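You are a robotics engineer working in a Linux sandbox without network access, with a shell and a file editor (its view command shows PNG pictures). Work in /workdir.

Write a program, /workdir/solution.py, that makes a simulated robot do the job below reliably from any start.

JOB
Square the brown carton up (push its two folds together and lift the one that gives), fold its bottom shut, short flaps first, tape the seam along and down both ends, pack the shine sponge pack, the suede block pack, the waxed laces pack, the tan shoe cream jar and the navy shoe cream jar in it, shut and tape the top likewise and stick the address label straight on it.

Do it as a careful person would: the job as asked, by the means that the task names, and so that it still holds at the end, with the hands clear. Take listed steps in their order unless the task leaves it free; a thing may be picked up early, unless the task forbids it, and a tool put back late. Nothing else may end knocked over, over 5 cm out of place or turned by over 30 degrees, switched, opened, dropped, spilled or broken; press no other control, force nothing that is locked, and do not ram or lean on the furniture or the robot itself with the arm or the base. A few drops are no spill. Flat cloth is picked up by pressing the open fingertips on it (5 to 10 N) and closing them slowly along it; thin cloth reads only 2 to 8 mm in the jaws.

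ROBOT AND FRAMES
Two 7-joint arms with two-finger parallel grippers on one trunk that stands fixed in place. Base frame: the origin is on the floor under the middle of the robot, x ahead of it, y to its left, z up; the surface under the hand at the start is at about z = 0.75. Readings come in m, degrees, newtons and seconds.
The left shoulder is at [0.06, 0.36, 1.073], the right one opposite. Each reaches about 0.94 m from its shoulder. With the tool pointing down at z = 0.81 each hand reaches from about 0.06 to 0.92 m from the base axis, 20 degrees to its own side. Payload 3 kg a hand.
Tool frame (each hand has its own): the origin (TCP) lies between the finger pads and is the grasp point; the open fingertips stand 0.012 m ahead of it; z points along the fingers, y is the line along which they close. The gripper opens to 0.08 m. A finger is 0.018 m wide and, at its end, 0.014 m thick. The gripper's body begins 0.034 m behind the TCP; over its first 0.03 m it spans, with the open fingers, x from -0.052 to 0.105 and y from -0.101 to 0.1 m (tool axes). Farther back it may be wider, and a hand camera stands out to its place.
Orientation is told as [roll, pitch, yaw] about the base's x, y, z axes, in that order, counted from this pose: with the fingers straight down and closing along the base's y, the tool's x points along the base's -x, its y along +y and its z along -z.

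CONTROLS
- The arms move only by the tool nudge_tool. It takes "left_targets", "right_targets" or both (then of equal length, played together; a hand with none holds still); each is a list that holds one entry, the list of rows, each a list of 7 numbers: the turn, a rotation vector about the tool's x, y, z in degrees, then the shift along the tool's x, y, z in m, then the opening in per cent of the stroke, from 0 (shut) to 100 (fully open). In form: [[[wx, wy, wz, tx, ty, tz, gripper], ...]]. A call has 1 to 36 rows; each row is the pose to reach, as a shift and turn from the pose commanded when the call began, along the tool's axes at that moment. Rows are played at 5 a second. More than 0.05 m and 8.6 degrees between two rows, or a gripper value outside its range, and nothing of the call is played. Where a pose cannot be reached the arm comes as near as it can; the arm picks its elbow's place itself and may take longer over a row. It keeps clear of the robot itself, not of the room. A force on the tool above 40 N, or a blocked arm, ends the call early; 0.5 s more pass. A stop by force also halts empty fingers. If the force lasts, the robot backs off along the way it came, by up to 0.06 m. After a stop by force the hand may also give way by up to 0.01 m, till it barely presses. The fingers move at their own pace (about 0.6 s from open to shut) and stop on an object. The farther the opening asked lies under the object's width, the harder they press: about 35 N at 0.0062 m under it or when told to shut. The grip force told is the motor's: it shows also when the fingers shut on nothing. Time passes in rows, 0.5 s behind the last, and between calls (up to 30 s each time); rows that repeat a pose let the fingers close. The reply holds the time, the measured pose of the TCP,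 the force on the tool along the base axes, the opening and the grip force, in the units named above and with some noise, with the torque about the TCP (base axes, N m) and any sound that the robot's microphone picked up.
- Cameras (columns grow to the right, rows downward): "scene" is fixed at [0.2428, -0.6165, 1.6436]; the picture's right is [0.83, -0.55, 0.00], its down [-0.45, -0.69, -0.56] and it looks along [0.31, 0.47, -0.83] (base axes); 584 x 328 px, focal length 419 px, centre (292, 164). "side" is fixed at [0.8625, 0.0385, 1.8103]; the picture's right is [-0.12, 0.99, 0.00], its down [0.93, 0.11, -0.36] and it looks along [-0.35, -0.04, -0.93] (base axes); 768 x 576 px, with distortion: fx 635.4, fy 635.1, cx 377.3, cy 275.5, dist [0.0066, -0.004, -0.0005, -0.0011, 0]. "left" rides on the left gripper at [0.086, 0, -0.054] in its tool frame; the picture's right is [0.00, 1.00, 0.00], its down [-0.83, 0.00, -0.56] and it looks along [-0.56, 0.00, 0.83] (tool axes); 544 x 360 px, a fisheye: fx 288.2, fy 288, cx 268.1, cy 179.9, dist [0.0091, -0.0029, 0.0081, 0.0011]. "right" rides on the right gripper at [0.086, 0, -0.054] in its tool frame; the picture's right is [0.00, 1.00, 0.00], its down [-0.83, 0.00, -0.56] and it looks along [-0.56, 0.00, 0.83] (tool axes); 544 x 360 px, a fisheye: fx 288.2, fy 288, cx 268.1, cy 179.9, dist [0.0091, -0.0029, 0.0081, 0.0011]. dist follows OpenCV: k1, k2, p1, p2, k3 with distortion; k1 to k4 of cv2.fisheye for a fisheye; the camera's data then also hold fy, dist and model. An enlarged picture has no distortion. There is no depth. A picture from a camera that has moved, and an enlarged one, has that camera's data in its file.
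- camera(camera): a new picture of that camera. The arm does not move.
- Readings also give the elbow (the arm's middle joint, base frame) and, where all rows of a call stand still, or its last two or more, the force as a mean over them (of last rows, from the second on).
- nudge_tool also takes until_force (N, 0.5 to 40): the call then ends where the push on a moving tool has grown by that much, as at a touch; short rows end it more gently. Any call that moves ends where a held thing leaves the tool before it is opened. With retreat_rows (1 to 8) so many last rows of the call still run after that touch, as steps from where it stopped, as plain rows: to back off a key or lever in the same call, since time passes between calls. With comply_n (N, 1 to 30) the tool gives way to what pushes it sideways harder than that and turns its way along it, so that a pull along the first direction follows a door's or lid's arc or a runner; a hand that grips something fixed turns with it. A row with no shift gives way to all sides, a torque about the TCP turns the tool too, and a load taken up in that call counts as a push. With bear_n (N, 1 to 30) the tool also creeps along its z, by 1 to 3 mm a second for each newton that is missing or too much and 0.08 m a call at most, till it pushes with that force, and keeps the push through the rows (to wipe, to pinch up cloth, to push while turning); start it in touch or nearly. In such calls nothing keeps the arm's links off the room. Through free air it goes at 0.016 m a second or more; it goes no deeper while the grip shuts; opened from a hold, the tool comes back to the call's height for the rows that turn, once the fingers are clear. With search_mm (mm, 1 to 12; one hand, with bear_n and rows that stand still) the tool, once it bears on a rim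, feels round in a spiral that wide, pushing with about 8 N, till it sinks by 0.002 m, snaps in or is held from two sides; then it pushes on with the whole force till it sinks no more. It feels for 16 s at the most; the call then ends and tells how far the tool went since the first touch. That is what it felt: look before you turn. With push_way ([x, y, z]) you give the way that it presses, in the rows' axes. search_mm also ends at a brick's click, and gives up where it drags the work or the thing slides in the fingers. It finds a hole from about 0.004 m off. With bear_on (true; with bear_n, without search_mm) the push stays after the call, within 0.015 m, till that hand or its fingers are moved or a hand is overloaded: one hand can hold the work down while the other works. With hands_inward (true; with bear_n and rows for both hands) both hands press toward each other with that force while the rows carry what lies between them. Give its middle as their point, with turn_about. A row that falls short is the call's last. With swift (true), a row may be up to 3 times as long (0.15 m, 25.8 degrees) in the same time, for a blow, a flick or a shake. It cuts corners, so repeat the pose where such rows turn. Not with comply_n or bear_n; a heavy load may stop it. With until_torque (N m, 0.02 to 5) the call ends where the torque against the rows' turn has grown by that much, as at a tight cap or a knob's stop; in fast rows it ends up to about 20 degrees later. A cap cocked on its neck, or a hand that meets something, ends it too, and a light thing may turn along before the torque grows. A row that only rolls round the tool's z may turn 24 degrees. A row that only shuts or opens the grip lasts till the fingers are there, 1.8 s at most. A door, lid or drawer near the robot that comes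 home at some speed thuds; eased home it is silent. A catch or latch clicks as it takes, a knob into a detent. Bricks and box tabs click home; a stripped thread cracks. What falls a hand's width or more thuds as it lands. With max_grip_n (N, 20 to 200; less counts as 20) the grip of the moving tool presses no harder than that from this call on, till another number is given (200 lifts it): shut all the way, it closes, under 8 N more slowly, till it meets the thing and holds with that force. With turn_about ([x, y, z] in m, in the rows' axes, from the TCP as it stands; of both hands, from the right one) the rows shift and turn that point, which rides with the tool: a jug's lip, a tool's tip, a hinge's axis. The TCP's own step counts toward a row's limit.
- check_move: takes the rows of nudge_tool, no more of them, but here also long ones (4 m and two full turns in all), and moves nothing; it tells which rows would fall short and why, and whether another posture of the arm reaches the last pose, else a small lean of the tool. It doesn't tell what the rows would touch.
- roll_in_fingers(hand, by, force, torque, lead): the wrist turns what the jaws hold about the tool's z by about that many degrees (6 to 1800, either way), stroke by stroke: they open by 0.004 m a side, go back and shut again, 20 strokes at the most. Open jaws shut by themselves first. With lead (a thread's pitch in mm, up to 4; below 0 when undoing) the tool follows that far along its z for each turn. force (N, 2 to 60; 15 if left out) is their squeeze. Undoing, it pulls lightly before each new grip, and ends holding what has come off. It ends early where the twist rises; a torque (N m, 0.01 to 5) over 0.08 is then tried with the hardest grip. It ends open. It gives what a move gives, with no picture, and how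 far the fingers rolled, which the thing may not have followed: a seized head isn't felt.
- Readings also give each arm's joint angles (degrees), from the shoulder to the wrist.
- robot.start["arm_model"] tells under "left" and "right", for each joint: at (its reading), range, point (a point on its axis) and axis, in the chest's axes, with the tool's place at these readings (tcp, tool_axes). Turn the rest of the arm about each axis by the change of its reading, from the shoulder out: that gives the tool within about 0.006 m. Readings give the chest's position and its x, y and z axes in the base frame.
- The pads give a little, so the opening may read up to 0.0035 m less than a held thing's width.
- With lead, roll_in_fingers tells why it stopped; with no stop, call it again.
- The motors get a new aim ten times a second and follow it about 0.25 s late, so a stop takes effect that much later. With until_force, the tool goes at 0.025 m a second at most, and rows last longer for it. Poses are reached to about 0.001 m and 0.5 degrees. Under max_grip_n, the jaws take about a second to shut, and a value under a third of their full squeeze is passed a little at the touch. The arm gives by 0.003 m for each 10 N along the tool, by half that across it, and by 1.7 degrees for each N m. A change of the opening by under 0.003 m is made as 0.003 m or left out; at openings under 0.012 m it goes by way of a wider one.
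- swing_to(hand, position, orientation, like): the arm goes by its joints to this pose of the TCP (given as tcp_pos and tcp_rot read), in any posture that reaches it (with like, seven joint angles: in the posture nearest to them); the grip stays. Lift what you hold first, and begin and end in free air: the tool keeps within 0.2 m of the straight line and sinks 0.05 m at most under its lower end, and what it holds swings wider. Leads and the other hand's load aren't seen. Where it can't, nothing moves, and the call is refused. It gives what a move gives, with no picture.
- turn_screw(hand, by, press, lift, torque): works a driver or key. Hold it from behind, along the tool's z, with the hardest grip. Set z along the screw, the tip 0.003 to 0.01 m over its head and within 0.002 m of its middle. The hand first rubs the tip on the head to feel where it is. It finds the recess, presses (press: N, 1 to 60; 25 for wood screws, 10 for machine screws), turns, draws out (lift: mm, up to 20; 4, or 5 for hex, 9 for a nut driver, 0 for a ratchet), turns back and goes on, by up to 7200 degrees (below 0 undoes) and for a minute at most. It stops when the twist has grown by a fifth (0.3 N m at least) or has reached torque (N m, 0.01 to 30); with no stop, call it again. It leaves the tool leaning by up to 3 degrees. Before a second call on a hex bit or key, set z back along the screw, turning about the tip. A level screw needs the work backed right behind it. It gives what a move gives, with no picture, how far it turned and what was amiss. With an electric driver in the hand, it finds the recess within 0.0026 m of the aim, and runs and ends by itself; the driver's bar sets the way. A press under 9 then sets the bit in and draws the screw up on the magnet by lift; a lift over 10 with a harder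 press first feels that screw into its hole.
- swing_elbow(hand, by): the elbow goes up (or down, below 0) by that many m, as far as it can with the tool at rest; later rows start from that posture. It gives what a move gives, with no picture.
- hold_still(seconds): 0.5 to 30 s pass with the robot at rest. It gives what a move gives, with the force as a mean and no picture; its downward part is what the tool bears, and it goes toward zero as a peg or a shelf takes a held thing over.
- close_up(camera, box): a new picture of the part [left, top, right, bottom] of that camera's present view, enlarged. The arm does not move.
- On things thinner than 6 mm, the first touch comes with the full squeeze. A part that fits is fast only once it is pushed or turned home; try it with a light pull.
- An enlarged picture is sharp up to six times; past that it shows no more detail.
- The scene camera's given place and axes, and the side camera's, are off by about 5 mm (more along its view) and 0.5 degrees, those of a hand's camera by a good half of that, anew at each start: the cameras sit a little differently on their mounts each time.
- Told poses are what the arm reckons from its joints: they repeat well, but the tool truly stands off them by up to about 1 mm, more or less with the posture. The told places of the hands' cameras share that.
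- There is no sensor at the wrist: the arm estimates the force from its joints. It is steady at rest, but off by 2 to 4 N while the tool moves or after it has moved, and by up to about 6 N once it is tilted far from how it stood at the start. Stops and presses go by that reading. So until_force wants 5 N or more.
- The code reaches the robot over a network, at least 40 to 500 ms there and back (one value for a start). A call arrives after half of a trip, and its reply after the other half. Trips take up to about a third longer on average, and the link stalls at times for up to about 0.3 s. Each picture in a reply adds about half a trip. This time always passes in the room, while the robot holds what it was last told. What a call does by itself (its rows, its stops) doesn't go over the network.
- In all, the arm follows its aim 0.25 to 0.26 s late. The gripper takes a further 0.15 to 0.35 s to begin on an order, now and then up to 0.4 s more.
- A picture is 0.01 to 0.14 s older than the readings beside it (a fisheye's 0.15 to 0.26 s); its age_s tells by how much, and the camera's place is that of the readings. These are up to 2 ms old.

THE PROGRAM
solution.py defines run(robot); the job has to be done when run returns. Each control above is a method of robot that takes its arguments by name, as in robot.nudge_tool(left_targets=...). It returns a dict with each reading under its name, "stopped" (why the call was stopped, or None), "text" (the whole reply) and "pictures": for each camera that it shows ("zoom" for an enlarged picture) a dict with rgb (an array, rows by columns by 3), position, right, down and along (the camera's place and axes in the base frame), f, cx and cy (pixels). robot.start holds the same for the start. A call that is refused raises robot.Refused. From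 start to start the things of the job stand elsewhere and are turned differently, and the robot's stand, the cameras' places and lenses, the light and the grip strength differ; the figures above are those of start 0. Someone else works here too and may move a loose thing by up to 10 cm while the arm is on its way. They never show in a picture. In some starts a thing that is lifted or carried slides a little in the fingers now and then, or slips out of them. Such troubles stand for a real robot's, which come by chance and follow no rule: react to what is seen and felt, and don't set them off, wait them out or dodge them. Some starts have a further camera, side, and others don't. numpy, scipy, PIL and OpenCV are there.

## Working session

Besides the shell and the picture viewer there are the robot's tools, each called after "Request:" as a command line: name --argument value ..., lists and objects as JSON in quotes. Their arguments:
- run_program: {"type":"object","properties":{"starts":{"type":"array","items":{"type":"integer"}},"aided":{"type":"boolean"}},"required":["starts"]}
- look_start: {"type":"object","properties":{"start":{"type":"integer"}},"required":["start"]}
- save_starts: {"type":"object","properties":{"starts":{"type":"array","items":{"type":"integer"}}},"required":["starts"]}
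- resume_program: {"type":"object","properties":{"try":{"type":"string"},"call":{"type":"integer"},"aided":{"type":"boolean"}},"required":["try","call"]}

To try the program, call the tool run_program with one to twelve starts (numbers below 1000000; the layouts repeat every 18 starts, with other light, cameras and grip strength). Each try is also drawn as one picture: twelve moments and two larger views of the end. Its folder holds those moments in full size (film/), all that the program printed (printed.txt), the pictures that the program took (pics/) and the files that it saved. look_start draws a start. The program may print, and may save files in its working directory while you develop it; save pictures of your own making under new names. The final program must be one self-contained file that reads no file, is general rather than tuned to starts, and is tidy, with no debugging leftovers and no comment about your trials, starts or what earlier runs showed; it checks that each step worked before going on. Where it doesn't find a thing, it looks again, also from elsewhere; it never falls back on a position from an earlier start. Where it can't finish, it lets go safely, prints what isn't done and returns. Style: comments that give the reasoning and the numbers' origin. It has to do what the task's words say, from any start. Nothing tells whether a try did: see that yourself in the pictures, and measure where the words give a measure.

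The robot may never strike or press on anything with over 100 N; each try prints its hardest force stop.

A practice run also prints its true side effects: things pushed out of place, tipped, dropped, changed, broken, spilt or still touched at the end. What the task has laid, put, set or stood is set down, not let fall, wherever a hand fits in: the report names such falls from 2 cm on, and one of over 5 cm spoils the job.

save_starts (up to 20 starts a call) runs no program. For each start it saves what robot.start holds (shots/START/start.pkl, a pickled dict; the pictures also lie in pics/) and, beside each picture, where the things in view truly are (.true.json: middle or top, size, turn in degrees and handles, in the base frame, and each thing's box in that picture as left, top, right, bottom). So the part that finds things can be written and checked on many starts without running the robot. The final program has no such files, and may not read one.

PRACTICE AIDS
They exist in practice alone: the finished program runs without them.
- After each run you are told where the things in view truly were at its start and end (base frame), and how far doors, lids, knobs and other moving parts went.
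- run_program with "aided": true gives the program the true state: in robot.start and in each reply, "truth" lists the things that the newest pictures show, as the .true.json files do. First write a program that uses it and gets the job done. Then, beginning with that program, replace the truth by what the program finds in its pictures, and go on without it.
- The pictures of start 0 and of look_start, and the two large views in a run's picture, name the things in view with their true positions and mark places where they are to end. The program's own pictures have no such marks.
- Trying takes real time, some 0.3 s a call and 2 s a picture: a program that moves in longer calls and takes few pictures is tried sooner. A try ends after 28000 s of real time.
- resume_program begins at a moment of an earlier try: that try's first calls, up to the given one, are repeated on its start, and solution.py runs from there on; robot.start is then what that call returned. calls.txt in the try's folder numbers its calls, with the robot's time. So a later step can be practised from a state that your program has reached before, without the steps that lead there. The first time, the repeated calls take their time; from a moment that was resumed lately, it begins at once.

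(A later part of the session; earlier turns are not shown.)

```bash
cd /workdir; cat src/b_see.py
```

```text
# ---------------------------------------------------------------------------------------------
# The things, as lists of convex solids (arrays of corners). Sizes are those of the products.
# ---------------------------------------------------------------------------------------------

TABLE = 0.75
BOARD_TOP = TABLE + 0.009
CARD, FLAP = 0.004, 0.086           # the card's thickness; a flap from its crease to its free edge
FLOOR = TABLE + CARD                # of the upright carton
HALF_U, HALF_W = 0.122, 0.087       # from the carton's middle to the middle of a short and a long wall
FLAT_LEN, TUBE_LEN = 0.41, 0.273    # the flat from fold to fold, and from flap edge to flap edge
LID_FILLED, LID_UPTURNED = 0.853, 0.9385    # the shut top, upright and standing on the other flaps
LABEL_Z, LABEL_SIZE = 0.834, (0.114, 0.076)
SIGNS = V(*[(i, j, k) for i in (-1, 1) for j in (-1, 1) for k in (-1, 1)])
RING = V(*[(cosd(a), sind(a), 0) for a in range(0, 360, 18)])


def box_axes(yaw):
    """w across the carton (or along any other thing), u square to it on its left."""
    return heading(yaw), heading(yaw + 90)


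def block(middle, a, b, c):
    """The solid that reaches by +-a, +-b and +-c from its middle."""
    return middle + SIGNS @ np.array([a, b, c])


def slab(x, y, yaw, size, top, height):
    w, u = box_axes(yaw)
    return block(V(x, y, top - height / 2), w * size[0] / 2, u * size[1] / 2, Z * height / 2)


def drum(middle, radius, low, high):
    return np.vstack([at(middle, z) + RING * radius for z in (low, high)])


def lying_tube(x, y, yaw, skew):
    """The carton on a long wall whose middle is (x, y), with the short walls risen by skew (2 is flat)."""
    w, u = box_axes(yaw)
    short = 0.085 * (Z * sind(skew) - u * cosd(skew))
    thick = CARD * (1 - ramp(skew, 10, 30) / 2)
    walls = block(V(x, y, TABLE + thick) + short, w * TUBE_LEN / 2, u * 0.12, short)
    return [np.vstack([walls + Z * thick, walls - Z * thick, walls + u * CARD * sind(skew), walls - u * CARD * sind(skew)])]


def standing_tube(lid, x, y, yaw, skew, *flaps):
    """flaps: how far the near, far, right and left one are turned in (0 upright, 90 shut)."""
    w, u = box_axes(yaw)
    d = w * sind(skew) - u * cosd(skew)         # along the short walls
    n = u * sind(skew) + w * cosd(skew)
    c, eaves = V(x, y, 0), lid - CARD
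    solids = [np.vstack([block(at(c, (TABLE + eaves) / 2), u * (HALF_U + k) - u * 0.0005, d * (HALF_W - k) - d * 0.0005, Z * (eaves - TABLE) / 2)
                         for k in (CARD / 2, -CARD / 2)])]
    creases = [(at(c + s * d * HALF_W, lid - 0.002), u * 0.119, -s * w) for s in (-1, 1)]
    creases += [(at(c + s * u * HALF_U, lid - 0.006), d * 0.083, -s * n) for s in (-1, 1)]
    for (crease, half, inward), angle in zip(creases, flaps):
        out = inward * sind(angle) + Z * cosd(angle)
        solids.append(block(crease + out * FLAP / 2, half, out * FLAP / 2, (inward * cosd(angle) - Z * sind(angle)) * CARD / 2))
    return solids


def gun_reds(x, y, yaw):
    """The red handle and hub of the gun lying on its side, with the handle's middle at (x, y)."""
    w, u = box_axes(yaw)
    handle, hub = V(x, y, 0) + w * 0.006, V(x, y, 0) + w * 0.13 + u * 0.027
    return [slab(*handle[:2], yaw, (0.128, 0.02), 0.801, 0.028), drum(hub, 0.036, 0.811, 0.812)]


def feeder(label):
    """The feeder with the label that sticks out of it, and 0.01 m to spare."""
    return slab(*(label.c + label.w * 0.015)[:2], label.yaw, (0.165, 0.14), LABEL_Z + 0.005, LABEL_Z - BOARD_TOP)


def hand_solids(p, R, width):
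    """A hand's two fingers, its body with the camera, and its wrist, with 2 mm to spare."""
    fingers = [V(*[(x, s * (width / 2 + y), z) for x in (-0.011, 0.011) for y, z in
                   ((-0.002, 0.014), (0.016, 0.014), (0.03, -0.012), (0.032, -0.04), (-0.002, -0.04))]) for s in (-1, 1)]
    body = block(V(0, 0, -0.07), X * 0.034, Y * 0.104, Z * 0.038)
    rest = [block(V(0.028, 0, -0.062), X * 0.08, Y * 0.03, Z * 0.02), drum(V(0, 0, 0), 0.06, -0.27, -0.1)]
    return [p + solid @ R.T for solid in fingers + [body] + rest]


def clearance(p, R, width, solids):
    """The least gap between these solids and a hand that comes straight down to its pose. The gap
    between two solids is the shortest mean of the differences between their corners."""
    gaps = [1.0]
    for part, solid in itertools.product(hand_solids(p, R, width), solids):
        spans = (np.vstack([part, part + Z * 0.2])[:, None] - solid).reshape(-1, 3)
        gaps.append(optimize.nnls(np.vstack([spans.T, np.ones(len(spans))]), V(0, 0, 0, 1))[1])
    return min(gaps)


class Kind(NamedTuple):
    """A sort of thing. Its pose is (x, y, yaw) and whatever else its shape takes."""
    name: str
    colour: str
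    shape: object
    top: float              # height of its top
    steps: tuple            # for each part of the pose, a step that the fit can bridge; 0 if it is fixed
    turn: float             # how far its yaw is sought round the expected one
    looks: tuple            # where it is looked at from, then from where if it was not found
    most: object = None     # see Finder
    size: tuple = None      # length, width and height of goods


# A viewpoint: the hand, how far left of the thing it aims, the camera's azimuth from the thing, its
# angle off the vertical and its distance. The carton is seen from two sides that are 100 degrees apart.
BOTH_HANDS = ((('left', 0, 128, 36, 0.46), ('right', 0, -128, 36, 0.46)),
              (('left', 0.17, 165, 22, 0.5), ('right', -0.17, -165, 22, 0.5)))
ONE_HAND = {h: (((h, 0, 180, 30, 0.28),), ((h, 0, 180, 5, 0.4),), ((h, 0, 90 * SIDE[h], 28, 0.4),)) for h in HANDS}
WIDE_LOOKS = ((('left', 0, 180, 12, 0.4), ('left', 0, 90, 30, 0.4)), (('left', 0.1, 140, 25, 0.45),))


def board(name, h, size):
    def shape(x, y, yaw, scale):
        return [slab(x, y, yaw, V(*size) * scale, BOARD_TOP, 0.001)]
    return Kind(name, 'board', shape, BOARD_TOP, (0.008, 0.008, 3, 0.02), 12, ONE_HAND[h], size=size)


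def standing(lid):
    return Kind('the carton', 'card', partial(standing_tube, lid), lid, (0.015, 0.015, 6, 5, 0, 0, 0, 0), 18, BOTH_HANDS)


def label_at(z, looks):
    def shape(x, y, yaw):
        return [slab(x, y, yaw, LABEL_SIZE, z, 0)]
    return Kind('the address label', 'white', shape, z, (0.008, 0.008, 6), 12, looks)


def good(name, colour, size, looks=ONE_HAND['left']):
    """A pack, or a jar if it is as long as wide. Its pose ends with the height of its foot. Only a
    jar's lid is sure to have its colour all round."""
    length, width, height = size

    def pack(x, y, yaw, foot):
        return [slab(x, y, yaw, size, foot + height, height)]

    def jar(bare, x, y, yaw, foot):
        return [drum(V(x, y, 0), width / 2, foot + bare, foot + height)]

    top = BOARD_TOP + height
    if length > width:
        return Kind(name, colour, pack, top, (0.007, 0.007, 15, 0), 90, looks, None, size)
    return Kind(name, colour, partial(jar, height - 0.012), top, (0.007, 0.007, 0, 0), 0, looks, partial(jar, 0), size)


def fallen(kind):
    """A good as it may lie after a fall: a pack also on its side. That takes two views to tell."""
    length, width, height = kind.size
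    sizes = [kind.size, (length, height, width)] if length > width else [kind.size]
    return [good(kind.name, kind.colour, size, WIDE_LOOKS) for size in sizes]


BOARDS = {'left': board('the board with the order', 'left', (0.225, 0.23)),
          'right': board('the board with the tools', 'right', (0.36, 0.28))}
LYING = Kind('the carton', 'card', lying_tube, TABLE + 0.08, (0.02, 0.02, 8, 6), 16, BOTH_HANDS)
UPTURNED, UPRIGHT = standing(LID_UPTURNED), standing(LID_FILLED)
GUN = Kind('the tape gun', 'red', gun_reds, 0.8, (0.008, 0.008, 5), 20, ONE_HAND['right'])
LABEL_FED, LABEL_LAID = label_at(LABEL_Z, ONE_HAND['right']), label_at(LID_FILLED + 0.002, BOTH_HANDS)
GOODS = (good('the shine sponge pack', 'red', (0.1, 0.048, 0.036)),
         good('the suede block pack', 'yellow', (0.07, 0.04, 0.026)),
         good('the waxed laces pack', 'green', (0.09, 0.03, 0.022)),
         good('the tan shoe cream jar', 'tan', (0.049, 0.049, 0.04)),
         good('the navy shoe cream jar', 'navy', (0.049, 0.049, 0.04)))


# ---------------------------------------------------------------------------------------------
# Seeing: a thing is found by fitting the outline of its solids to its colour in the pictures
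# ---------------------------------------------------------------------------------------------

# Colour is taken as (ln R/G, ln G/B), which shade does not change. Each entry: the hue of that
# pair and how far off it may be (degrees), and the least and the most strength.
COLOURS = {'card': (56, 17, 0.2, 0.62), 'red': (2, 16, 0.38, 9), 'yellow': (79, 13, 0.5, 9),
           'green': (152, 32, 0.22, 9), 'tan': (44, 18, 0.4, 9), 'navy': (-111, 30, 0.2, 9)}
PLANE_F, PLANE_SIZE = 288, (800, 688)       # a flat picture that holds all of the fisheye's


def chroma(rgb):
    level = np.log(cv2.GaussianBlur(rgb.astype(np.float32), (0, 0), 0.7) + 4)
    return level[..., :2] - level[..., 1:], level[..., 1]


def camera_rays(picture, pixels):
    """Unit rays in the fisheye's own axes."""
    xy = (pixels - V(picture['cx'], picture['cy'])) / V(picture['f'], picture['fy'])
    drawn = np.linalg.norm(xy, axis=-1, keepdims=True) + 1e-9
    angle = drawn
    for _ in range(6):
        angle = drawn / np.polyval(np.r_[picture['dist'][::-1], 1], angle ** 2)
    return np.concatenate([xy / drawn * np.sin(angle), np.cos(angle)], -1)


def camera_pose(picture, mount):
    axes = Rotation.from_matrix(np.column_stack([picture[k] for k in ('right', 'down', 'along')])).as_matrix()
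    return V(*picture['position']) + axes @ mount[3:], axes @ Rotation.from_rotvec(mount[:3]).as_matrix()


def rays_meet(one, a, other, b, mount):
    """For rays a of one picture and b of another: by how much they miss, how far off and how high."""
    (p, A), (q, B) = camera_pose(one, mount), camera_pose(other, mount)
    a, b = a @ A.T, b @ B.T
    square = np.cross(a, b)
    size = (square ** 2).sum(1) + 1e-9
    far = (np.cross(q - p, b) * square).sum(1) / size
    return square @ (q - p) / np.sqrt(size), far, p[2] + far * a[:, 2]


class Lens:
    """What is the same in all pictures of one hand's camera: distortion, colour cast, mount error."""

    def __init__(self, picture):
        x, y = np.meshgrid(*[(np.arange(n) - n / 2) / PLANE_F for n in PLANE_SIZE])
        r = np.hypot(x, y) + 1e-9
        angle = np.arctan(r)
        scale = angle * np.polyval(np.r_[picture['dist'][::-1], 1], angle ** 2) / r
        self.map = np.dstack([picture['cx'] + picture['f'] * x * scale, picture['cy'] + picture['fy'] * y * scale]).astype(np.float32)
        # Each pixel of the flat picture counts for the part of a real one that it shows.
        self.weight = (angle / r * np.cos(angle) ** 2 * self.flatten(np.ones(picture['rgb'].shape[:2]))).astype(np.float32)
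        self.mount, self.pairs = np.zeros(6), []
        # Table, floor and robot are grey and fill most of a view from high up: that gives the cast.
        tones = chroma(picture['rgb'])[0].reshape(-1, 2)
        self.cast = np.zeros(2, np.float32)
        for near in (0.2, 0.1):
            self.cast = np.median(tones[np.linalg.norm(tones - self.cast, axis=1) < near], axis=0)

    def flatten(self, image):
        return cv2.remap(image.astype(np.float32), self.map, None, cv2.INTER_LINEAR)

    def match(self, pictures, beyond):
        """Pair up spots that show in two pictures. Only those on the table (x over `beyond`) are
        used, as the floor's pattern repeats itself."""
        sift, spots = cv2.SIFT_create(contrastThreshold=0.02, enable_precise_upscale=True), []
        for picture in pictures:
            grey = cv2.normalize(cv2.cvtColor(picture['rgb'], cv2.COLOR_RGB2GRAY), None, 0, 255, cv2.NORM_MINMAX)
            points, marks = sift.detectAndCompute(grey, None)
            rays = camera_rays(picture, V(*[p.pt for p in points]))
            origin, axes = camera_pose(picture, self.mount)
            x = origin[0] + (rays @ axes[0]) * (BOARD_TOP - origin[2]) / (rays @ axes[2])
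            keep = (x > beyond) & (V(*[p.size for p in points]) < 12)
            spots.append((picture, rays[keep], marks[keep]))
        for (one, a, marks_a), (other, b, marks_b) in itertools.combinations(spots, 2):
            if min(len(a), len(b)) < 3 or norm(V(*one['position']) - other['position']) < 0.05:
                continue
            best = [m for m, n in cv2.BFMatcher().knnMatch(marks_a, marks_b, k=2) if m.distance < 0.85 * n.distance]
            a, b = a[[m.queryIdx for m in best]], b[[m.trainIdx for m in best]]
            gap, far, z = rays_meet(one, a, other, b, self.mount)
            keep = (abs(gap) < 0.015) & (far > 0.15) & (abs(z - 0.84) < 0.11)
            self.pairs.append((one, a[keep], other, b[keep]))

    def calibrate(self, depth):
        """The mount is off by some 3 mm and 0.3 degrees, which is too much for the jaws. Find the
        correction under which the rays to the paired spots meet. They tell little of the error
        along the view, so that one is given."""
        def misses(rest, spread):
            gaps = [np.divide(*rays_meet(*pair, np.r_[rest, depth])[:2]) / spread for pair in self.pairs]
            return np.concatenate(gaps + [rest[:3] / 0.005, rest[3:] / 0.003])

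        for spread in (0.006, 0.0015):      # radians: the mount's error first, then half a pixel
            found = optimize.least_squares(misses, self.mount[:5], loss='cauchy', x_scale=0.003, args=(spread,))
            self.mount = np.r_[found.x, depth]


class View:
    """One picture, with the solids that hide part of it (the robot's own hands)."""

    def __init__(self, picture, lens, hiding):
        self.picture, self.lens, self.hiding = picture, lens, hiding
        self.origin, self.axes = camera_pose(picture, lens.mount)
        self.known = lens.weight * (1 - self.cover(hiding))

    def anew(self, hiding=()):
        """The same picture with the lens as it is calibrated now, and more that hides part of it."""
        return View(self.picture, self.lens, self.hiding + list(hiding))

    def cover(self, solids, shrink=1):
        """The mask of the flat picture's pixels that these solids fill."""
        mask = np.zeros((PLANE_SIZE[1] // shrink, PLANE_SIZE[0] // shrink), np.uint8)
        for solid in solids:
            seen = (solid - self.origin) @ self.axes
            ahead = seen[:, 2] > 0.005
            if not ahead.all():             # cut off what lies behind the camera
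                a, b = seen[ahead][:, None], seen[~ahead][None]
                seen = np.vstack([a[:, 0], (a + (b - a) * ((a[..., 2:] - 0.005) / (a[..., 2:] - b[..., 2:]))).reshape(-1, 3)])
            if len(seen):
                pixels = (seen[:, :2] / seen[:, 2:] * PLANE_F + V(*PLANE_SIZE) / 2 + 0.5) / shrink - 0.5
                out = pixels - pixels.mean(0)       # the drawing adds half a pixel all round
                pixels -= out * 0.6 / (np.hypot(*out.T)[:, None] + 1)
                cv2.fillConvexPoly(mask, cv2.convexHull((pixels * 16).astype(np.int32)), 1, shift=4)
        return mask

    def strength(self, solid):
        """How strong the colour is where this solid shows; nan if it does not."""
        shown = self.cover([solid]) * self.known > 0
        strength = self.lens.flatten(np.linalg.norm(chroma(self.picture['rgb'])[0] - self.lens.cast, axis=-1))
        return np.median(strength[shown]) if shown.sum() > 30 else np.nan

    def votes(self, colour):
        """Per pixel of the flat picture: up to +1 for this colour, -1 against, 0 where nothing can be told."""
        tones, level = chroma(self.picture['rgb'])
        a, b = np.moveaxis(tones - self.lens.cast, -1, 0)
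        strength, known = np.hypot(a, b), self.known
        if colour == 'board':       # lighter than the grey around it; coloured things tell nothing
            grey = (strength < 0.2).astype(np.float32)
            known = known * self.lens.flatten(grey)

            def blur(image, size):
                return cv2.GaussianBlur(image * grey, (0, 0), size) / (cv2.GaussianBlur(grey, (0, 0), size) + 1e-3)

            # The fine contrast places the edge, the coarse one leads to it; the floor's pattern must sum to 0.
            vote = np.clip((level - blur(level, 5)) / 0.08, -1, 1) + np.clip((blur(level, 3) - blur(level, 14)) / 0.3, -1, 1)
            vote = np.clip(vote - blur(vote, 25), -1, 1) * grey
        elif colour == 'white':     # the label is far lighter than all else near it
            vote = np.clip(np.minimum((level - np.percentile(level, 99) + 0.3) / 0.1, (0.24 - strength) / 0.05), -1, 1)
        else:
            hue, spread, least, most = COLOURS[colour]
            off = abs(wrap(np.degrees(np.arctan2(b, a)) - hue))
            vote = np.clip(np.minimum((spread - off) / 5, (strength - least) / 0.06), -1, 1)
            vote = np.minimum(vote, np.clip((most - strength) / 0.06, 0, 1))
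            if colour == 'tan':     # card deep in the carton is nearly as strong, but its ln R/G is under 0.34
                vote = np.clip((a - 0.36) / 0.04, -1, vote)
            vote *= np.clip((np.exp(level) - 10) / 10, 0.1, 1)
        return self.lens.flatten(cv2.GaussianBlur(vote, (0, 0), 1.2)) * self.known, known


class Finder:
    """Fits a shape to one colour in a few views at once. A thing that has the colour only in part
    is fitted with a second shape as well, the least and the most of it."""

    def __init__(self, views, colour, shape, most=None):
        self.views, self.shape, self.most = views, shape, most
        self.maps = {1: [view.votes(colour) for view in views]}
        small = (PLANE_SIZE[0] // 4, PLANE_SIZE[1] // 4)
        self.maps[4] = [[16 * cv2.resize(m, small, interpolation=cv2.INTER_AREA) for m in pair] for pair in self.maps[1]]

    def score(self, pose, shrink):
        total = 0.0
        for solids in [shape(*pose) for shape in (self.shape, self.most) if shape]:
            for view, (votes, _) in zip(self.views, self.maps[shrink]):
                mask = view.cover(solids, shrink)
                x, y, w, h = cv2.boundingRect(mask)
                total += float(np.einsum('ij,ij', votes[y:y + h, x:x + w], mask[y:y + h, x:x + w]))
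        return total

    def refine(self, pose, steps, usual=None, shrinks=(4, 1, 1)):
        """Climb to the best fit. Parts with no step stay; with `usual`, a part that the pictures
        leave open keeps to that value, at the price of 20 pixels for being one step off."""
        pose, steps = V(*pose), V(*steps)
        free = np.eye(len(pose))[steps > 0] * steps

        def cost(change, shrink):
            tried = pose + change @ free
            held = 0 if usual is None else np.nansum(((tried - usual) / np.where(steps > 0, steps, 1)) ** 2)
            return 20 * held - self.score(tried, shrink)

        for size, shrink in zip((1.0, 0.4, 0.15), shrinks):
            start = np.vstack([np.zeros(len(free)), np.eye(len(free)) * size])
            found = optimize.minimize(cost, start[0], args=(shrink,), method='Nelder-Mead', options=dict(
                initial_simplex=start - start.mean(0), xatol=0.03 * shrink, fatol=np.inf, maxfev=70 * len(free)))
            pose = pose + found.x @ free
        return pose

    def quality(self, pose):
        """How well the outline parts the colour from the rest: 1 at best, 0 or less where nothing is."""
        solids, sums = self.shape(*pose), np.zeros((2, 2))
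        for view, maps in zip(self.views, self.maps[1]):
            mask = view.cover(solids)
            bands = mask - cv2.erode(mask, np.ones((11, 11))), cv2.dilate(mask, np.ones((11, 11))) - mask
            sums += [[(m * band).sum() for m in maps] for band in bands]
        inside, outside = sums[:, 0] / (sums[:, 1] + 100)
        return (inside - outside) / 2

    def search(self, poses, steps):
        """The best fit that starts from any of these poses."""
        ranked = sorted(poses, key=lambda pose: -self.score(pose, 4))
        starts = []
        for pose in ranked[:60]:
            if len(starts) < 3 and all(norm(V(*pose[:2]) - other[:2]) > 2.5 * steps[0] for other in starts):
                starts.append(V(*pose))
        return self.refine(max((self.refine(start, steps, None, (4, 4)) for start in starts), key=self.quality), steps)


class Seen:
    """A thing as it was seen: c is its place, w and u are its axes."""

    def __init__(self, kind, finder, pose):
        self.kind, self.finder, self.pose, self.top = kind, finder, pose, kind.top
        self.c, self.yaw, self.rest = at(pose, 0), pose[2], pose[3:]
        self.w, self.u = box_axes(self.yaw)
        self.quality = finder.quality(pose)

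    def __bool__(self):
        """A true outline fits with 0.6 to 0.8, less under glare or in shade."""
        return bool(self.quality > 0.4)

    def solids(self):
        return (self.kind.most or self.kind.shape)(*self.pose)


def fit(kind, views, guess, reach, turn=None):
    """The best fit of a thing within `reach` of the guessed pose."""
    finder, turn = Finder(views, kind.colour, kind.shape, kind.most), turn or kind.turn
    step = 2 * kind.steps[0]
    offsets = np.arange(-(reach // step), reach // step + 1) * step
    yaws = np.linspace(-turn, turn, 2 * math.ceil(turn / (3 * kind.steps[2])) + 1) if kind.steps[2] else [0]
    poses = [(guess[0] + dx, guess[1] + dy, guess[2] + yaw, *guess[3:]) for dx in offsets for dy in offsets for yaw in yaws]
    pose = finder.search(poses, kind.steps)
    if kind in (UPTURNED, UPRIGHT):
        # Try each flap in each of its states. One that the outline does not show keeps the
        # expected state: 300 pixels are a third of the least that a flap adds when it does show.
        for i in range(4, 8):
            pose[i] = max((guess[i], -45, 0, 50, 90), key=lambda angle: 300 * (angle == guess[i])
                          + finder.score(np.r_[pose[:i], angle, pose[i + 1:]], 1))
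        pose = finder.refine(pose, (0.004, 0.004, 2, 3, 8, 8, 8, 8), np.r_[[np.nan] * 3, pose[3:]])
    return Seen(kind, finder, pose)


class Eyes:
    """Takes the hand cameras to where they see well, and finds things with them."""

    CAMERA_AT, CAMERA_TILT = V(0.086, 0, -0.054), 34        # in the tool frame

    def __init__(self, rig):
        self.rig, self.lenses = rig, {}

    def view(self, h, held=()):
        rig = self.rig
        time.sleep(0.4)         # a picture is up to 0.26 s old, and the arm has to be at rest in it
        picture = rig.robot.camera(camera=h)['pictures'][h]
        if h not in self.lenses:
            self.lenses[h] = Lens(picture)
        hiding = [solid for k in HANDS for solid in hand_solids(rig.pos(k), rig.axes(k), rig.width(k))[:3 if k == h else 5]]
        return View(picture, self.lenses[h], hiding + list(held))

    def aim(self, target, h, aside, azimuth, down, far):
        """Go to a viewpoint or, if it is out of reach, to one more toward the shoulder."""
        target = target + Y * aside
        home = math.degrees(math.atan2(*(SHOULDER[h] - target)[1::-1]))
        for nearer in (0, 0.1, 0.2, 0.35, 0.5, 1):
            side, tilt = heading(azimuth + wrap(home - azimuth) * nearer), down + max(0, 40 - down) * nearer
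            R = hand(leaning(side, tilt - self.CAMERA_TILT), side)
            p = target + (side * sind(tilt) + Z * cosd(tilt)) * far - R @ self.CAMERA_AT
            if reaches(h, p, R, 45):
                break
        self.rig.swing(h, p, R, 45)

    def look(self, target, viewpoints):
        """One hand takes its viewpoints in turn. Of two, the one nearer to the work clears off first."""
        if len(viewpoints) > len({viewpoint[0] for viewpoint in viewpoints}):
            return [self.look(target, [viewpoint])[0] for viewpoint in viewpoints]
        for viewpoint in sorted(viewpoints, key=lambda viewpoint: norm(self.rig.p[viewpoint[0]] - target)):
            self.aim(target, *viewpoint)
        return [self.view(viewpoint[0]) for viewpoint in viewpoints]

    def find(self, *guesses, reach=0.13):
        """Find a thing that should be as one of the guesses (kind, pose) says; `reach` allows for its
        being moved by 0.1 m. If it is not there, look from elsewhere and seek it farther off."""
        kind, guess = guesses[0]
        flaps_up = 0.02 * (kind in (UPTURNED, UPRIGHT))
        views = []
        for count, viewpoints in enumerate(kind.looks, 1):
            views += self.look(at(guess, kind.top + flaps_up), viewpoints)
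            fits = [fit(k, views, pose, reach + 0.08 * (count - 1), min(90, k.turn * count)) for k, pose in guesses]
            best = max(fits, key=lambda seen: seen.quality)
            if best:
                return best
        raise Failed(f'{kind.name} was not found')

    def confirm(self, seen, *hands, held=()):
        """A last look from where the hands are, past the solids that they hold. Returns the thing as
        seen from there. An unmoved thing fits within 0.005 m of where it was."""
        kind = seen.kind
        finder = Finder([self.view(h, held) for h in hands], kind.colour, kind.shape, kind.most)
        steps = np.r_[0.008, 0.008, min(3, kind.steps[2]), np.zeros(len(seen.rest))]
        now = Seen(kind, finder, finder.refine(seen.pose, steps))
        if norm(now.c - seen.c) > 0.01 or abs(now.yaw - seen.yaw) > 10 or now.quality < 0.1:
            raise Moved(f'{kind.name} has moved')
        return now


def lies_in(box, kind, view):
    """Whether a good's colour shows within the carton's rim, on 0.4 times its smallest side or more."""
    rim = slab(*box.c[:2], box.yaw, (2 * HALF_W - 0.01, 2 * HALF_U - 0.01), box.top, 0)
    pixels = (view.votes(kind.colour)[0].clip(0) * view.cover([rim])).sum()
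    return pixels * ((view.origin[2] - TABLE) / PLANE_F) ** 2 > 0.4 * kind.size[1] * kind.size[2]


def tape_shows(box, views, ends):
    """Tape is a stronger brown than card, by 0.25 to 0.8. Compare spots along the seam, and 0.02 m
    down the given ends, with the card on both sides of them."""
    spots = [(at(box.c + box.u * along, box.top), box.u * 0.02, Z) for along in (-0.09, -0.03, 0.03, 0.09)]
    spots += [(at(box.c + s * box.u * (HALF_U + CARD / 2), box.top - 0.022), Z * 0.012, s * box.u) for s in ends]

    def contrast(view, middle, half):
        left, on, right = (view.strength(block(middle + box.w * across, half, box.w * 0.01, 0 * Z)) for across in (-0.05, 0, 0.05))
        return on - (left + right) / 2

    return all(any(unit(view.origin - middle) @ facing > 0.2 and contrast(view, middle, half) > 0.2 for view in views)
               for middle, half, facing in spots)
```

```bash
cd /workdir; sed -n 1,300p src/c_moves.py
```

```text
# ---------------------------------------------------------------------------------------------
# From the flat to a square tube that stands on its head
# ---------------------------------------------------------------------------------------------

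def slide_flat(rig, eyes, flat, to):
    """Press the shut fingertips of both hands on the flat and drag it to `to`, square to the robot."""
    lean = 15 * ramp(flat.c[0], 0.62, 0.72)         # far out, the wrists lean back to reach
    low = TABLE + 0.014 + TIP + FINGER_THICK * sind(lean)

    def poses(c, yaw, z):
        w, u = box_axes(yaw)
        return {h: (at(c + w * 0.08 + u * along, z), hand(leaning(-w, lean), SIDE[h] * u), 0)
                for h, along in zip(HANDS, (0.045, -0.17))}

    rig.swing_both(poses(flat.c, flat.yaw, TABLE + 0.2), 50)
    rig.go(**poses(flat.c, flat.yaw, low + 0.05), hold=2)
    eyes.confirm(flat, *HANDS)
    rig.go(**poses(flat.c, flat.yaw, low + 0.001), step=0.015)
    rig.go(left=(), right=(), hold=8, bear_n=8)
    rig.go(**{h: (at(p, rig.p[h][2]), R) for h, (p, R, _) in poses(to, 0, low).items()}, step=0.008, turn=2, bear_n=8)
    rig.go(**{h: (rig.p[h] + Z * 0.12,) for h in HANDS})


def open_flat(rig, eyes, flat, x_end):
    """The left fingertips stand against the left fold and the right ones push the right fold, which
    gives: it rises on an arc whose radius is the short wall (0.17 m), and they lift it along that."""
    x, y_fold = flat.c[0], flat.c[1] + 0.12
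    R = {h: hand(-Z, SIDE[h] * Y) for h in HANDS}

    def poses(skew, x, squeeze, under, shift):
        """squeeze: how far the right tips aim into the fold; under: how far they lie below it;
        shift: how far the carton has come to the right."""
        # The left wall rises toward the left hand, which leans away from it and steps up off the table.
        tip = V(x, y_fold + 0.006 - shift, TABLE + 0.002 + 0.009 * ramp(skew, 50, 62))
        leant = rot(X, -8 * ramp(skew, 48, 58) - 12 * ramp(skew, 62, 74)) @ R['left']
        corner = at(tip, TABLE + CARD)
        if skew > 40:       # then the wall rests on the fingertip or on the gripper's back
            wall = Y * sind(skew) + Z * cosd(skew)
            gap = max((corner + wall * CARD - q) @ wall for q in (tip, tip + leant @ V(-0.043, 0, -0.052)))
            corner -= Y * gap / sind(skew)
        else:
            corner -= Y * CARD * skew / 40
        fold = corner - Y * (0.24 + 0.17 * cosd(skew) + CARD * sind(skew)) + Z * (0.17 * sind(skew) - CARD * cosd(skew))
        push = fold + Y * (squeeze - under * math.tan(math.radians(max(0, skew - 90)))) - Z * under
        push[2] = max(push[2], TABLE + 0.0095 + (0.002 * (skew - 2) if skew < 6 else 0))
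        edge = V(-FINGER_HALF, 0, TIP)
        return {'left': (tip - leant @ edge, leant), 'right': (push - R['right'] @ edge, R['right'])}

    # 0.006 m outside the folds; the right tips stay over the edge of the board beside them.
    beside = {'left': V(x, y_fold + FINGER_HALF + 0.006, TABLE + 0.002 + TIP),
              'right': V(x, y_fold - FLAT_LEN - FINGER_HALF - 0.006, TABLE + 0.0095 + TIP)}
    rig.swing_both({h: (beside[h] + Z * 0.2, R[h]) for h in HANDS}, 55)
    rig.go(**{h: (beside[h] + Z * 0.05, R[h], 60) for h in HANDS}, hold=1)
    eyes.confirm(flat, *HANDS)
    rig.go(**{h: (beside[h],) for h in HANDS}, step=0.015)
    rig.go(right=(beside['right'] + Y * 0.012,), step=0.004)
    # First by friction alone, just so far that the fold stays ajar.
    rig.go(**poses(2, x, 0.0127, 0.002, 0), step=0.002, hold=1)
    rig.follow([poses(a, x, 0.0127 * (1 - ramp(a, 10, 55)), 0.002, 0) for a in np.r_[2.7:6:0.7, 6:30:1.6, 30:54:2]])
    rig.wait(2)
    rig.follow([poses(a, x, 0, 0.002, 0) for a in np.arange(50, 13, -4)])
    # Then with the tips under the fold, past square, and held there so that the creases set. On the
    # way the tube comes to the right, for the left hand's lean, and out to where it will be picked up.
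    rig.go(right=[(beside['right'] + Z * 0.025,), (beside['right'] + Z * 0.002,)], step=0.01)
    rig.follow([poses(a, x + (x_end - x) * ramp(a, 60, 95), 0.01 * ramp(a, 7, 12) * (1 - ramp(a, 12, 55)),
                      0.014 + 0.008 * ramp(a, 70, 90), min(0.11, 0.17 * (1 - cosd(a))) * ramp(a, 30, 45))
                for a in np.r_[8:16:1, 16:40:2, 40:106.1:1.5]])
    rig.wait(6)
    rig.follow([poses(a, x_end, 0, 0.022, 0.11) for a in np.arange(106, 44, -3)])
    rig.go(left=[(rig.p['left'] + Z * 0.02,), (rig.p['left'] + V(0, 0.02, 0.25),)],
           right=[(rig.p['right'] + V(0, -0.01, 0.03),), (rig.p['right'] + V(0, -0.02, 0.15),)])


def stand_up(rig, eyes, tube, to):
    """With level fingers, pinch the upper long flap at the near end, which is the carton's bottom.
    Lift the tube, let it come to hang and stand it under `to`."""
    skew = tube.rest[0]
    edge = at(tube.c - tube.w * TUBE_LEN / 2 + tube.u * (0.055 - 0.17 * cosd(skew)), TABLE + 0.006 + 0.17 * sind(skew))
    grip = edge + tube.w * 0.027
    level = hand(heading(-15 * ramp(-edge[1], 0.1, 0.22)), -Y)      # near its own shoulder the arm needs a slant
    hanging, R = rot(Y, 90) @ level, rot(Z, tube.yaw) @ level
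    rig.park('left')
    rig.swing('right', at(grip + tube.w * 0.08, 1.08), hanging, 40)
    eyes.confirm(tube, 'right')
    rig.go(right=[(grip - tube.w * 0.04 + Z * 0.1, R, 70), (grip - tube.w * 0.052,)])
    rig.go(right=(grip,), step=0.02)
    rig.go(right=(grip, R, 0), hold=3)
    rig.expect('right', CARD, 'the flap')
    try:
        rig.go(right=(grip + Z * 0.1,), step=0.015, hold=2)
        rig.go(right=(at(to, TABLE + 0.31), rot(Y, 100) @ level), turn=4, hold=3)     # 10 degrees more for the flap's bend
        rig.go(right=(at(to, TABLE + TUBE_LEN - 0.027), hanging), step=0.008, hold=3)
    except Dropped:
        raise
    except Failed:
        rig.set_down('right')
        raise
    rig.go(right=[(None, None, 40)] * 4 + [(rig.p['right'] + Z * 0.12,)], step=0.02)


def flap_grips(c, yaw, skew, z, opening=None):
    """Both hands upright over the middles of the short flaps."""
    w, u = box_axes(yaw)
    return {h: (at(c, z) + SIDE[h] * u * HALF_U, hand(-Z, u * cosd(skew) - w * sind(skew)), opening) for h in HANDS}


def carry_open(rig, eyes, box, to, to_yaw, square_at=None):
    """Pinch both short flaps and slide the carton to its place. With square_at, a place with room
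    around it, shear it there first: from 48 degrees past square, its creases spring back to square."""
    c, yaw, skew, z = box.c, box.yaw, box.rest[0], box.top + 0.058
    rig.swing_both(flap_grips(c, yaw, skew, z + 0.12), 45)
    rig.go(**flap_grips(c, yaw, skew, z + 0.06, 50), hold=1)
    eyes.confirm(box, *HANDS)
    rig.go(**flap_grips(c, yaw, skew, z), step=0.02)
    rig.go(**flap_grips(c, yaw, skew, z, 0), hold=3)
    for h in HANDS:
        rig.expect(h, CARD, 'a short flap')
    lifted = z + 0.002          # takes the weight off, so that it slides without leaning
    if square_at is not None:
        past = 138 if skew < 90 else 90 - 2 * (skew - 90)
        rig.follow([flap_grips(c + (square_at - c) * ramp(k, 0, 0.4), yaw * (1 - k), skew + (past - skew) * k, lifted)
                    for k in np.linspace(0, 1, 22)[1:]])
        rig.wait(5)
        rig.follow([flap_grips(square_at, 0, a, lifted) for a in np.linspace(past, 90, 11)[1:]])
        c, yaw = square_at, 0
    rig.follow([flap_grips(c + (to - c) * k, yaw + (to_yaw - yaw) * k, 90, lifted) for k in np.linspace(0, 1, 15)]
               + [flap_grips(to, to_yaw, 90, z)])
    rig.follow([flap_grips(to, to_yaw, 90, z, 50)] * 3 + [flap_grips(to, to_yaw, 90, z + 0.1)], step=0.02)


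# ---------------------------------------------------------------------------------------------
# Flaps. Both hands work opposite each other, so that the light carton does not slide away.
# ---------------------------------------------------------------------------------------------

def fold_short(rig, eyes, box):
    """The inner finger of each open hand pushes a short flap in and then under level, and holds it
    there till the crease has set so far that it comes back to level only."""
    crease = box.top - 0.0065
    R = {'left': hand(-Z, box.w), 'right': hand(leaning(-box.w, 16 * ramp(box.c[0], 0.6, 0.66)), -box.w)}

    def poses(inset, up):
        """Of that finger's tip from the crease; its back is 0.054 m from the TCP."""
        return {h: (at(box.c + SIDE[h] * box.u * (HALF_U - inset + 0.054), crease + up) - R[h][:, 2] * TIP, R[h], 100) for h in HANDS}

    def along(way, **options):
        rig.follow([poses(*point) for point in way], **options)

    rig.swing_both(poses(-0.02, 0.14), 45)
    along([(-0.02, 0.11)], hold=2)
    eyes.confirm(box, *HANDS)
    along([(-0.02, 0.05)], step=0.02)       # any lower, and the gripper's body would land on the flap
    along([(-0.004, 0.05), (0.012, 0.048), (0.026, 0.036), (0.036, 0.018), (0.038, 0.0)], step=0.004)
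    along([(0.038, -0.024), (0.036, -0.028), (0.032, -0.031)], step=0.003)
    rig.wait(5)
    along([(0.038, -0.02), (0.038, 0.04)], step=0.008)
    along([(0.0, 0.13)])


def on_long_flap(box, side, angle, out, lean, inside=False):
    """An open hand with its fingertips on the far (+1) or near (-1) flap, `out` from the crease,
    while that is turned in by `angle`."""
    outward = side * box.w
    R = hand(leaning(outward, lean), outward)
    along = Z * cosd(angle) - outward * sind(angle)
    face = (outward * cosd(angle) + Z * sind(angle)) * (-1 if inside else 1)
    touch = at(box.c + outward * HALF_W, box.top - CARD / 2) + along * out + face * CARD / 2
    lead = R @ V(FINGER_HALF if inside else -FINGER_HALF, 0, TIP)
    if (angle < -lean) != inside:       # the flap's free edge meets the side of the fingers
        return touch + (along + R[:, 2]) * (FLAP - out) - lead, R, 100
    corner = min((R @ V(k * FINGER_HALF, 0, TIP) for k in (-1, 1)), key=lambda v: v @ face)
    return touch - lead + face * ((lead - corner) @ face), R, 100


def fold_long(rig, eyes, box):
    """Push both long flaps level and hold them. They spring back half way, which is enough for taping."""
    start, lean = -15, {'left': 0, 'right': 30}
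    splay = max(0, start - box.rest[1] + 3)         # the near flap may hang outward; it then catches up

    def poses(angle, off=0.0, up=0.0):
        found = {}
        for h, a in (('left', angle), ('right', angle - splay * (1 - ramp(angle, start, 45)))):
            # The tips creep toward the crease, and the hands are staggered, so that they pass each other.
            p, R, opening = on_long_flap(box, SIDE[h], a, 0.064 - 0.004 * ramp(a, -30, 0) - 0.014 * ramp(a, 30, 80), lean[h])
            found[h] = p + Z * up + SIDE[h] * (box.u * 0.035 + box.w * off), R, opening
        return found

    rig.swing_both(poses(start, 0.035, 0.13), 45)
    eyes.confirm(box, *HANDS)
    rig.go(**poses(start, 0.035), step=0.02)
    rig.go(**poses(start), step=0.007)
    rig.follow([poses(angle) for angle in np.linspace(start, 90, 27)])
    rig.wait(4)
    rig.go(**{h: (rig.p[h] + SIDE[h] * box.w * 0.03 + Z * 0.1,) for h in HANDS}, step=0.01)


def splay_near_flap(rig, eyes, box):
    """The gripper's body only gets deep enough into the carton with the near flap bent out of its way.
    The right hand holds the carton by a short flap meanwhile."""
    def pushing(angle, up=0.0):
        p, R, opening = on_long_flap(box, -1, angle, 0.058, 28, inside=True)
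        return p + Z * up + box.u * (0.05 + 0.05 * ramp(up, 0.06, 0.13)), R, opening

    grip, R, _ = flap_grips(box.c + box.w * 0.03, box.yaw, 90, box.top + 0.06)['right']
    rig.swing('right', grip + Z * 0.12, R, 45)
    rig.swing('left', *pushing(0, 0.13)[:2], 60)
    rig.go(right=(grip + Z * 0.06, R, 50), hold=1)
    eyes.confirm(box, 'right')
    rig.go(right=(grip,), step=0.02)
    rig.go(right=(grip, R, 0), hold=3)
    rig.expect('right', CARD, 'a short flap')
    rig.go(left=[pushing(10, 0.06), pushing(10)], step=0.02)
    rig.go(left=[pushing(angle) for angle in range(5, -86, -5)])
    rig.wait(3)
    rig.go(left=[pushing(-60), pushing(-35), pushing(-25, 0.06), pushing(-60, 0.17)], step=0.02)
    rig.go(right=[(grip, R, 50)] * 3 + [(grip + Z * 0.12,)], step=0.02)


# ---------------------------------------------------------------------------------------------
# The shut carton is too wide for the jaws, so it is clamped between the fingertips of both hands
# ---------------------------------------------------------------------------------------------

def carry_shut(rig, eyes, box, to):
    """Slide it to `to` and turn it square to the robot."""
    def poses(c, yaw, gap, up):
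        u = box_axes(yaw)[1]
        out = HALF_U + CARD / 2 + FINGER_HALF + gap
        return {h: (at(c + SIDE[h] * u * out, box.top + up), hand(-Z, SIDE[h] * u), 100) for h in HANDS}

    c, yaw, clamp = box.c, box.yaw, -0.002          # about 7 N
    rig.swing_both(poses(c, yaw, 0.015, 0.13), 50)
    eyes.confirm(box, *HANDS)
    rig.follow([poses(c, yaw, 0.015, 0.05), poses(c, yaw, 0.015, -0.022)], step=0.02)
    rig.go(**poses(c, yaw, clamp, -0.022), step=0.004, hold=1)
    rig.follow([poses(c + (to - c) * k, yaw * (1 - k), clamp, -0.018) for k in np.linspace(0, 1, 20)] + [poses(to, 0, clamp, -0.022)])
    rig.follow([poses(to, 0, 0.02, -0.022), poses(to, 0, 0.03, 0.12)], step=0.015)


def turn_over(rig, eyes, box):
    """Clamp the end walls, lift the carton and roll both wrists half a turn about its long axis."""
    def poses(roll, tilt, z, gap):
        """tilt: of the fingers from level; z: where they touch."""
        found = {}
        for h in HANDS:
            camera, inward = rot(box.u, roll) @ -Z, -SIDE[h] * box.u
            R = hand(inward * cosd(tilt) + camera * sind(tilt), camera)
            touch = at(box.c, z) - inward * (HALF_U + CARD / 2 + gap + FINGER_HALF * abs(sind(tilt)))
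            found[h] = touch - R[:, 2] * TIP, R, 100
        return found

    # 0.09 m from the taped face is near its middle of mass. At `high` its corners (0.13 m out) clear
    # the table and the wrists clear the things beside it; lower down the wrists have to stay raised.
    before, after, high = box.top - 0.09, TABLE + 0.09, 0.96
    clamp = -0.007          # about 11 N, so that it does not pivot on the fingertips
    stages = np.linspace(0, 1, 8)[1:]
    rig.swing_both(poses(0, 47, before + 0.16, 0.03), 40)
    eyes.confirm(box, *HANDS)
    rig.follow([poses(0, 47, before + 0.03, 0.02), poses(0, 47, before, 0.012)], step=0.02)
    rig.go(**poses(0, 47, before, clamp), step=0.004, hold=1)
    try:
        rig.go(**poses(0, 47, before + 0.04, clamp), step=0.01)
        rig.follow([poses(0, 47 - 37 * k, before + 0.04 + (high - before - 0.04) * k, clamp) for k in stages])
        rig.follow([poses(roll, 10 * cosd(roll), high, clamp) for roll in range(6, 181, 6)])
        rig.follow([poses(180, -10 - 16 * k, high + (after + 0.02 - high) * k, clamp) for k in stages])
        rig.go(**poses(180, -26, after, clamp), step=0.004, hold=1)
    except Failed:
        rig.set_down(*HANDS)
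        raise
    rig.follow([poses(180, -26, after + 0.002, 0.012), poses(180, -26, after + 0.06, 0.03),
                poses(180, -60, after + 0.2, 0.08)], step=0.02)


# ---------------------------------------------------------------------------------------------
# The tape gun
# ---------------------------------------------------------------------------------------------

HANDLE, ROLLER = 0.022, 0.014           # the handle's width and the roller's radius
# The handle is held 0.042 m ahead of its middle, as near to the heavy roll as the hand gets, with
# the fingers slanting by 27 degrees so that the camera clears the roll. In the axes of the gun as it
# lies (ahead, left, up), these are the TCP from the roller's middle and the tool's axes.
GUN_GRIP, GUN_HAND = V(-0.191, 0.031, 0), hand(X * sind(27) - Z * cosd(27), X)


def shift_gun(rig, eyes, gun, by):
    """Slide the gun to its left, held lightly by the top of its handle with an upright hand."""
    grip, R = at(gun.c + gun.w * 0.042, 0.809), hand(-Z, -gun.w)
    rig.swing('right', grip + Z * 0.2, R, 50)
    rig.go(right=(grip + Z * 0.08, R, 55), hold=1)
    eyes.confirm(gun, 'right')
    rig.reach('right', grip)
    rig.go(right=(grip, R, 0), hold=3)
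    rig.expect('right', HANDLE, 'the tape gun')
    rig.go(right=(grip + gun.u * by,), step=0.007)
    rig.go(right=[(None, None, 45)] * 3 + [(grip + gun.u * by + Z * 0.2,)])


def gun_grip(c, yaw):
    """The tool's pose at the handle of a gun that lies at c."""
    return at(c + heading(yaw) * 0.042, 0.791), rot(Z, yaw) @ GUN_HAND
```

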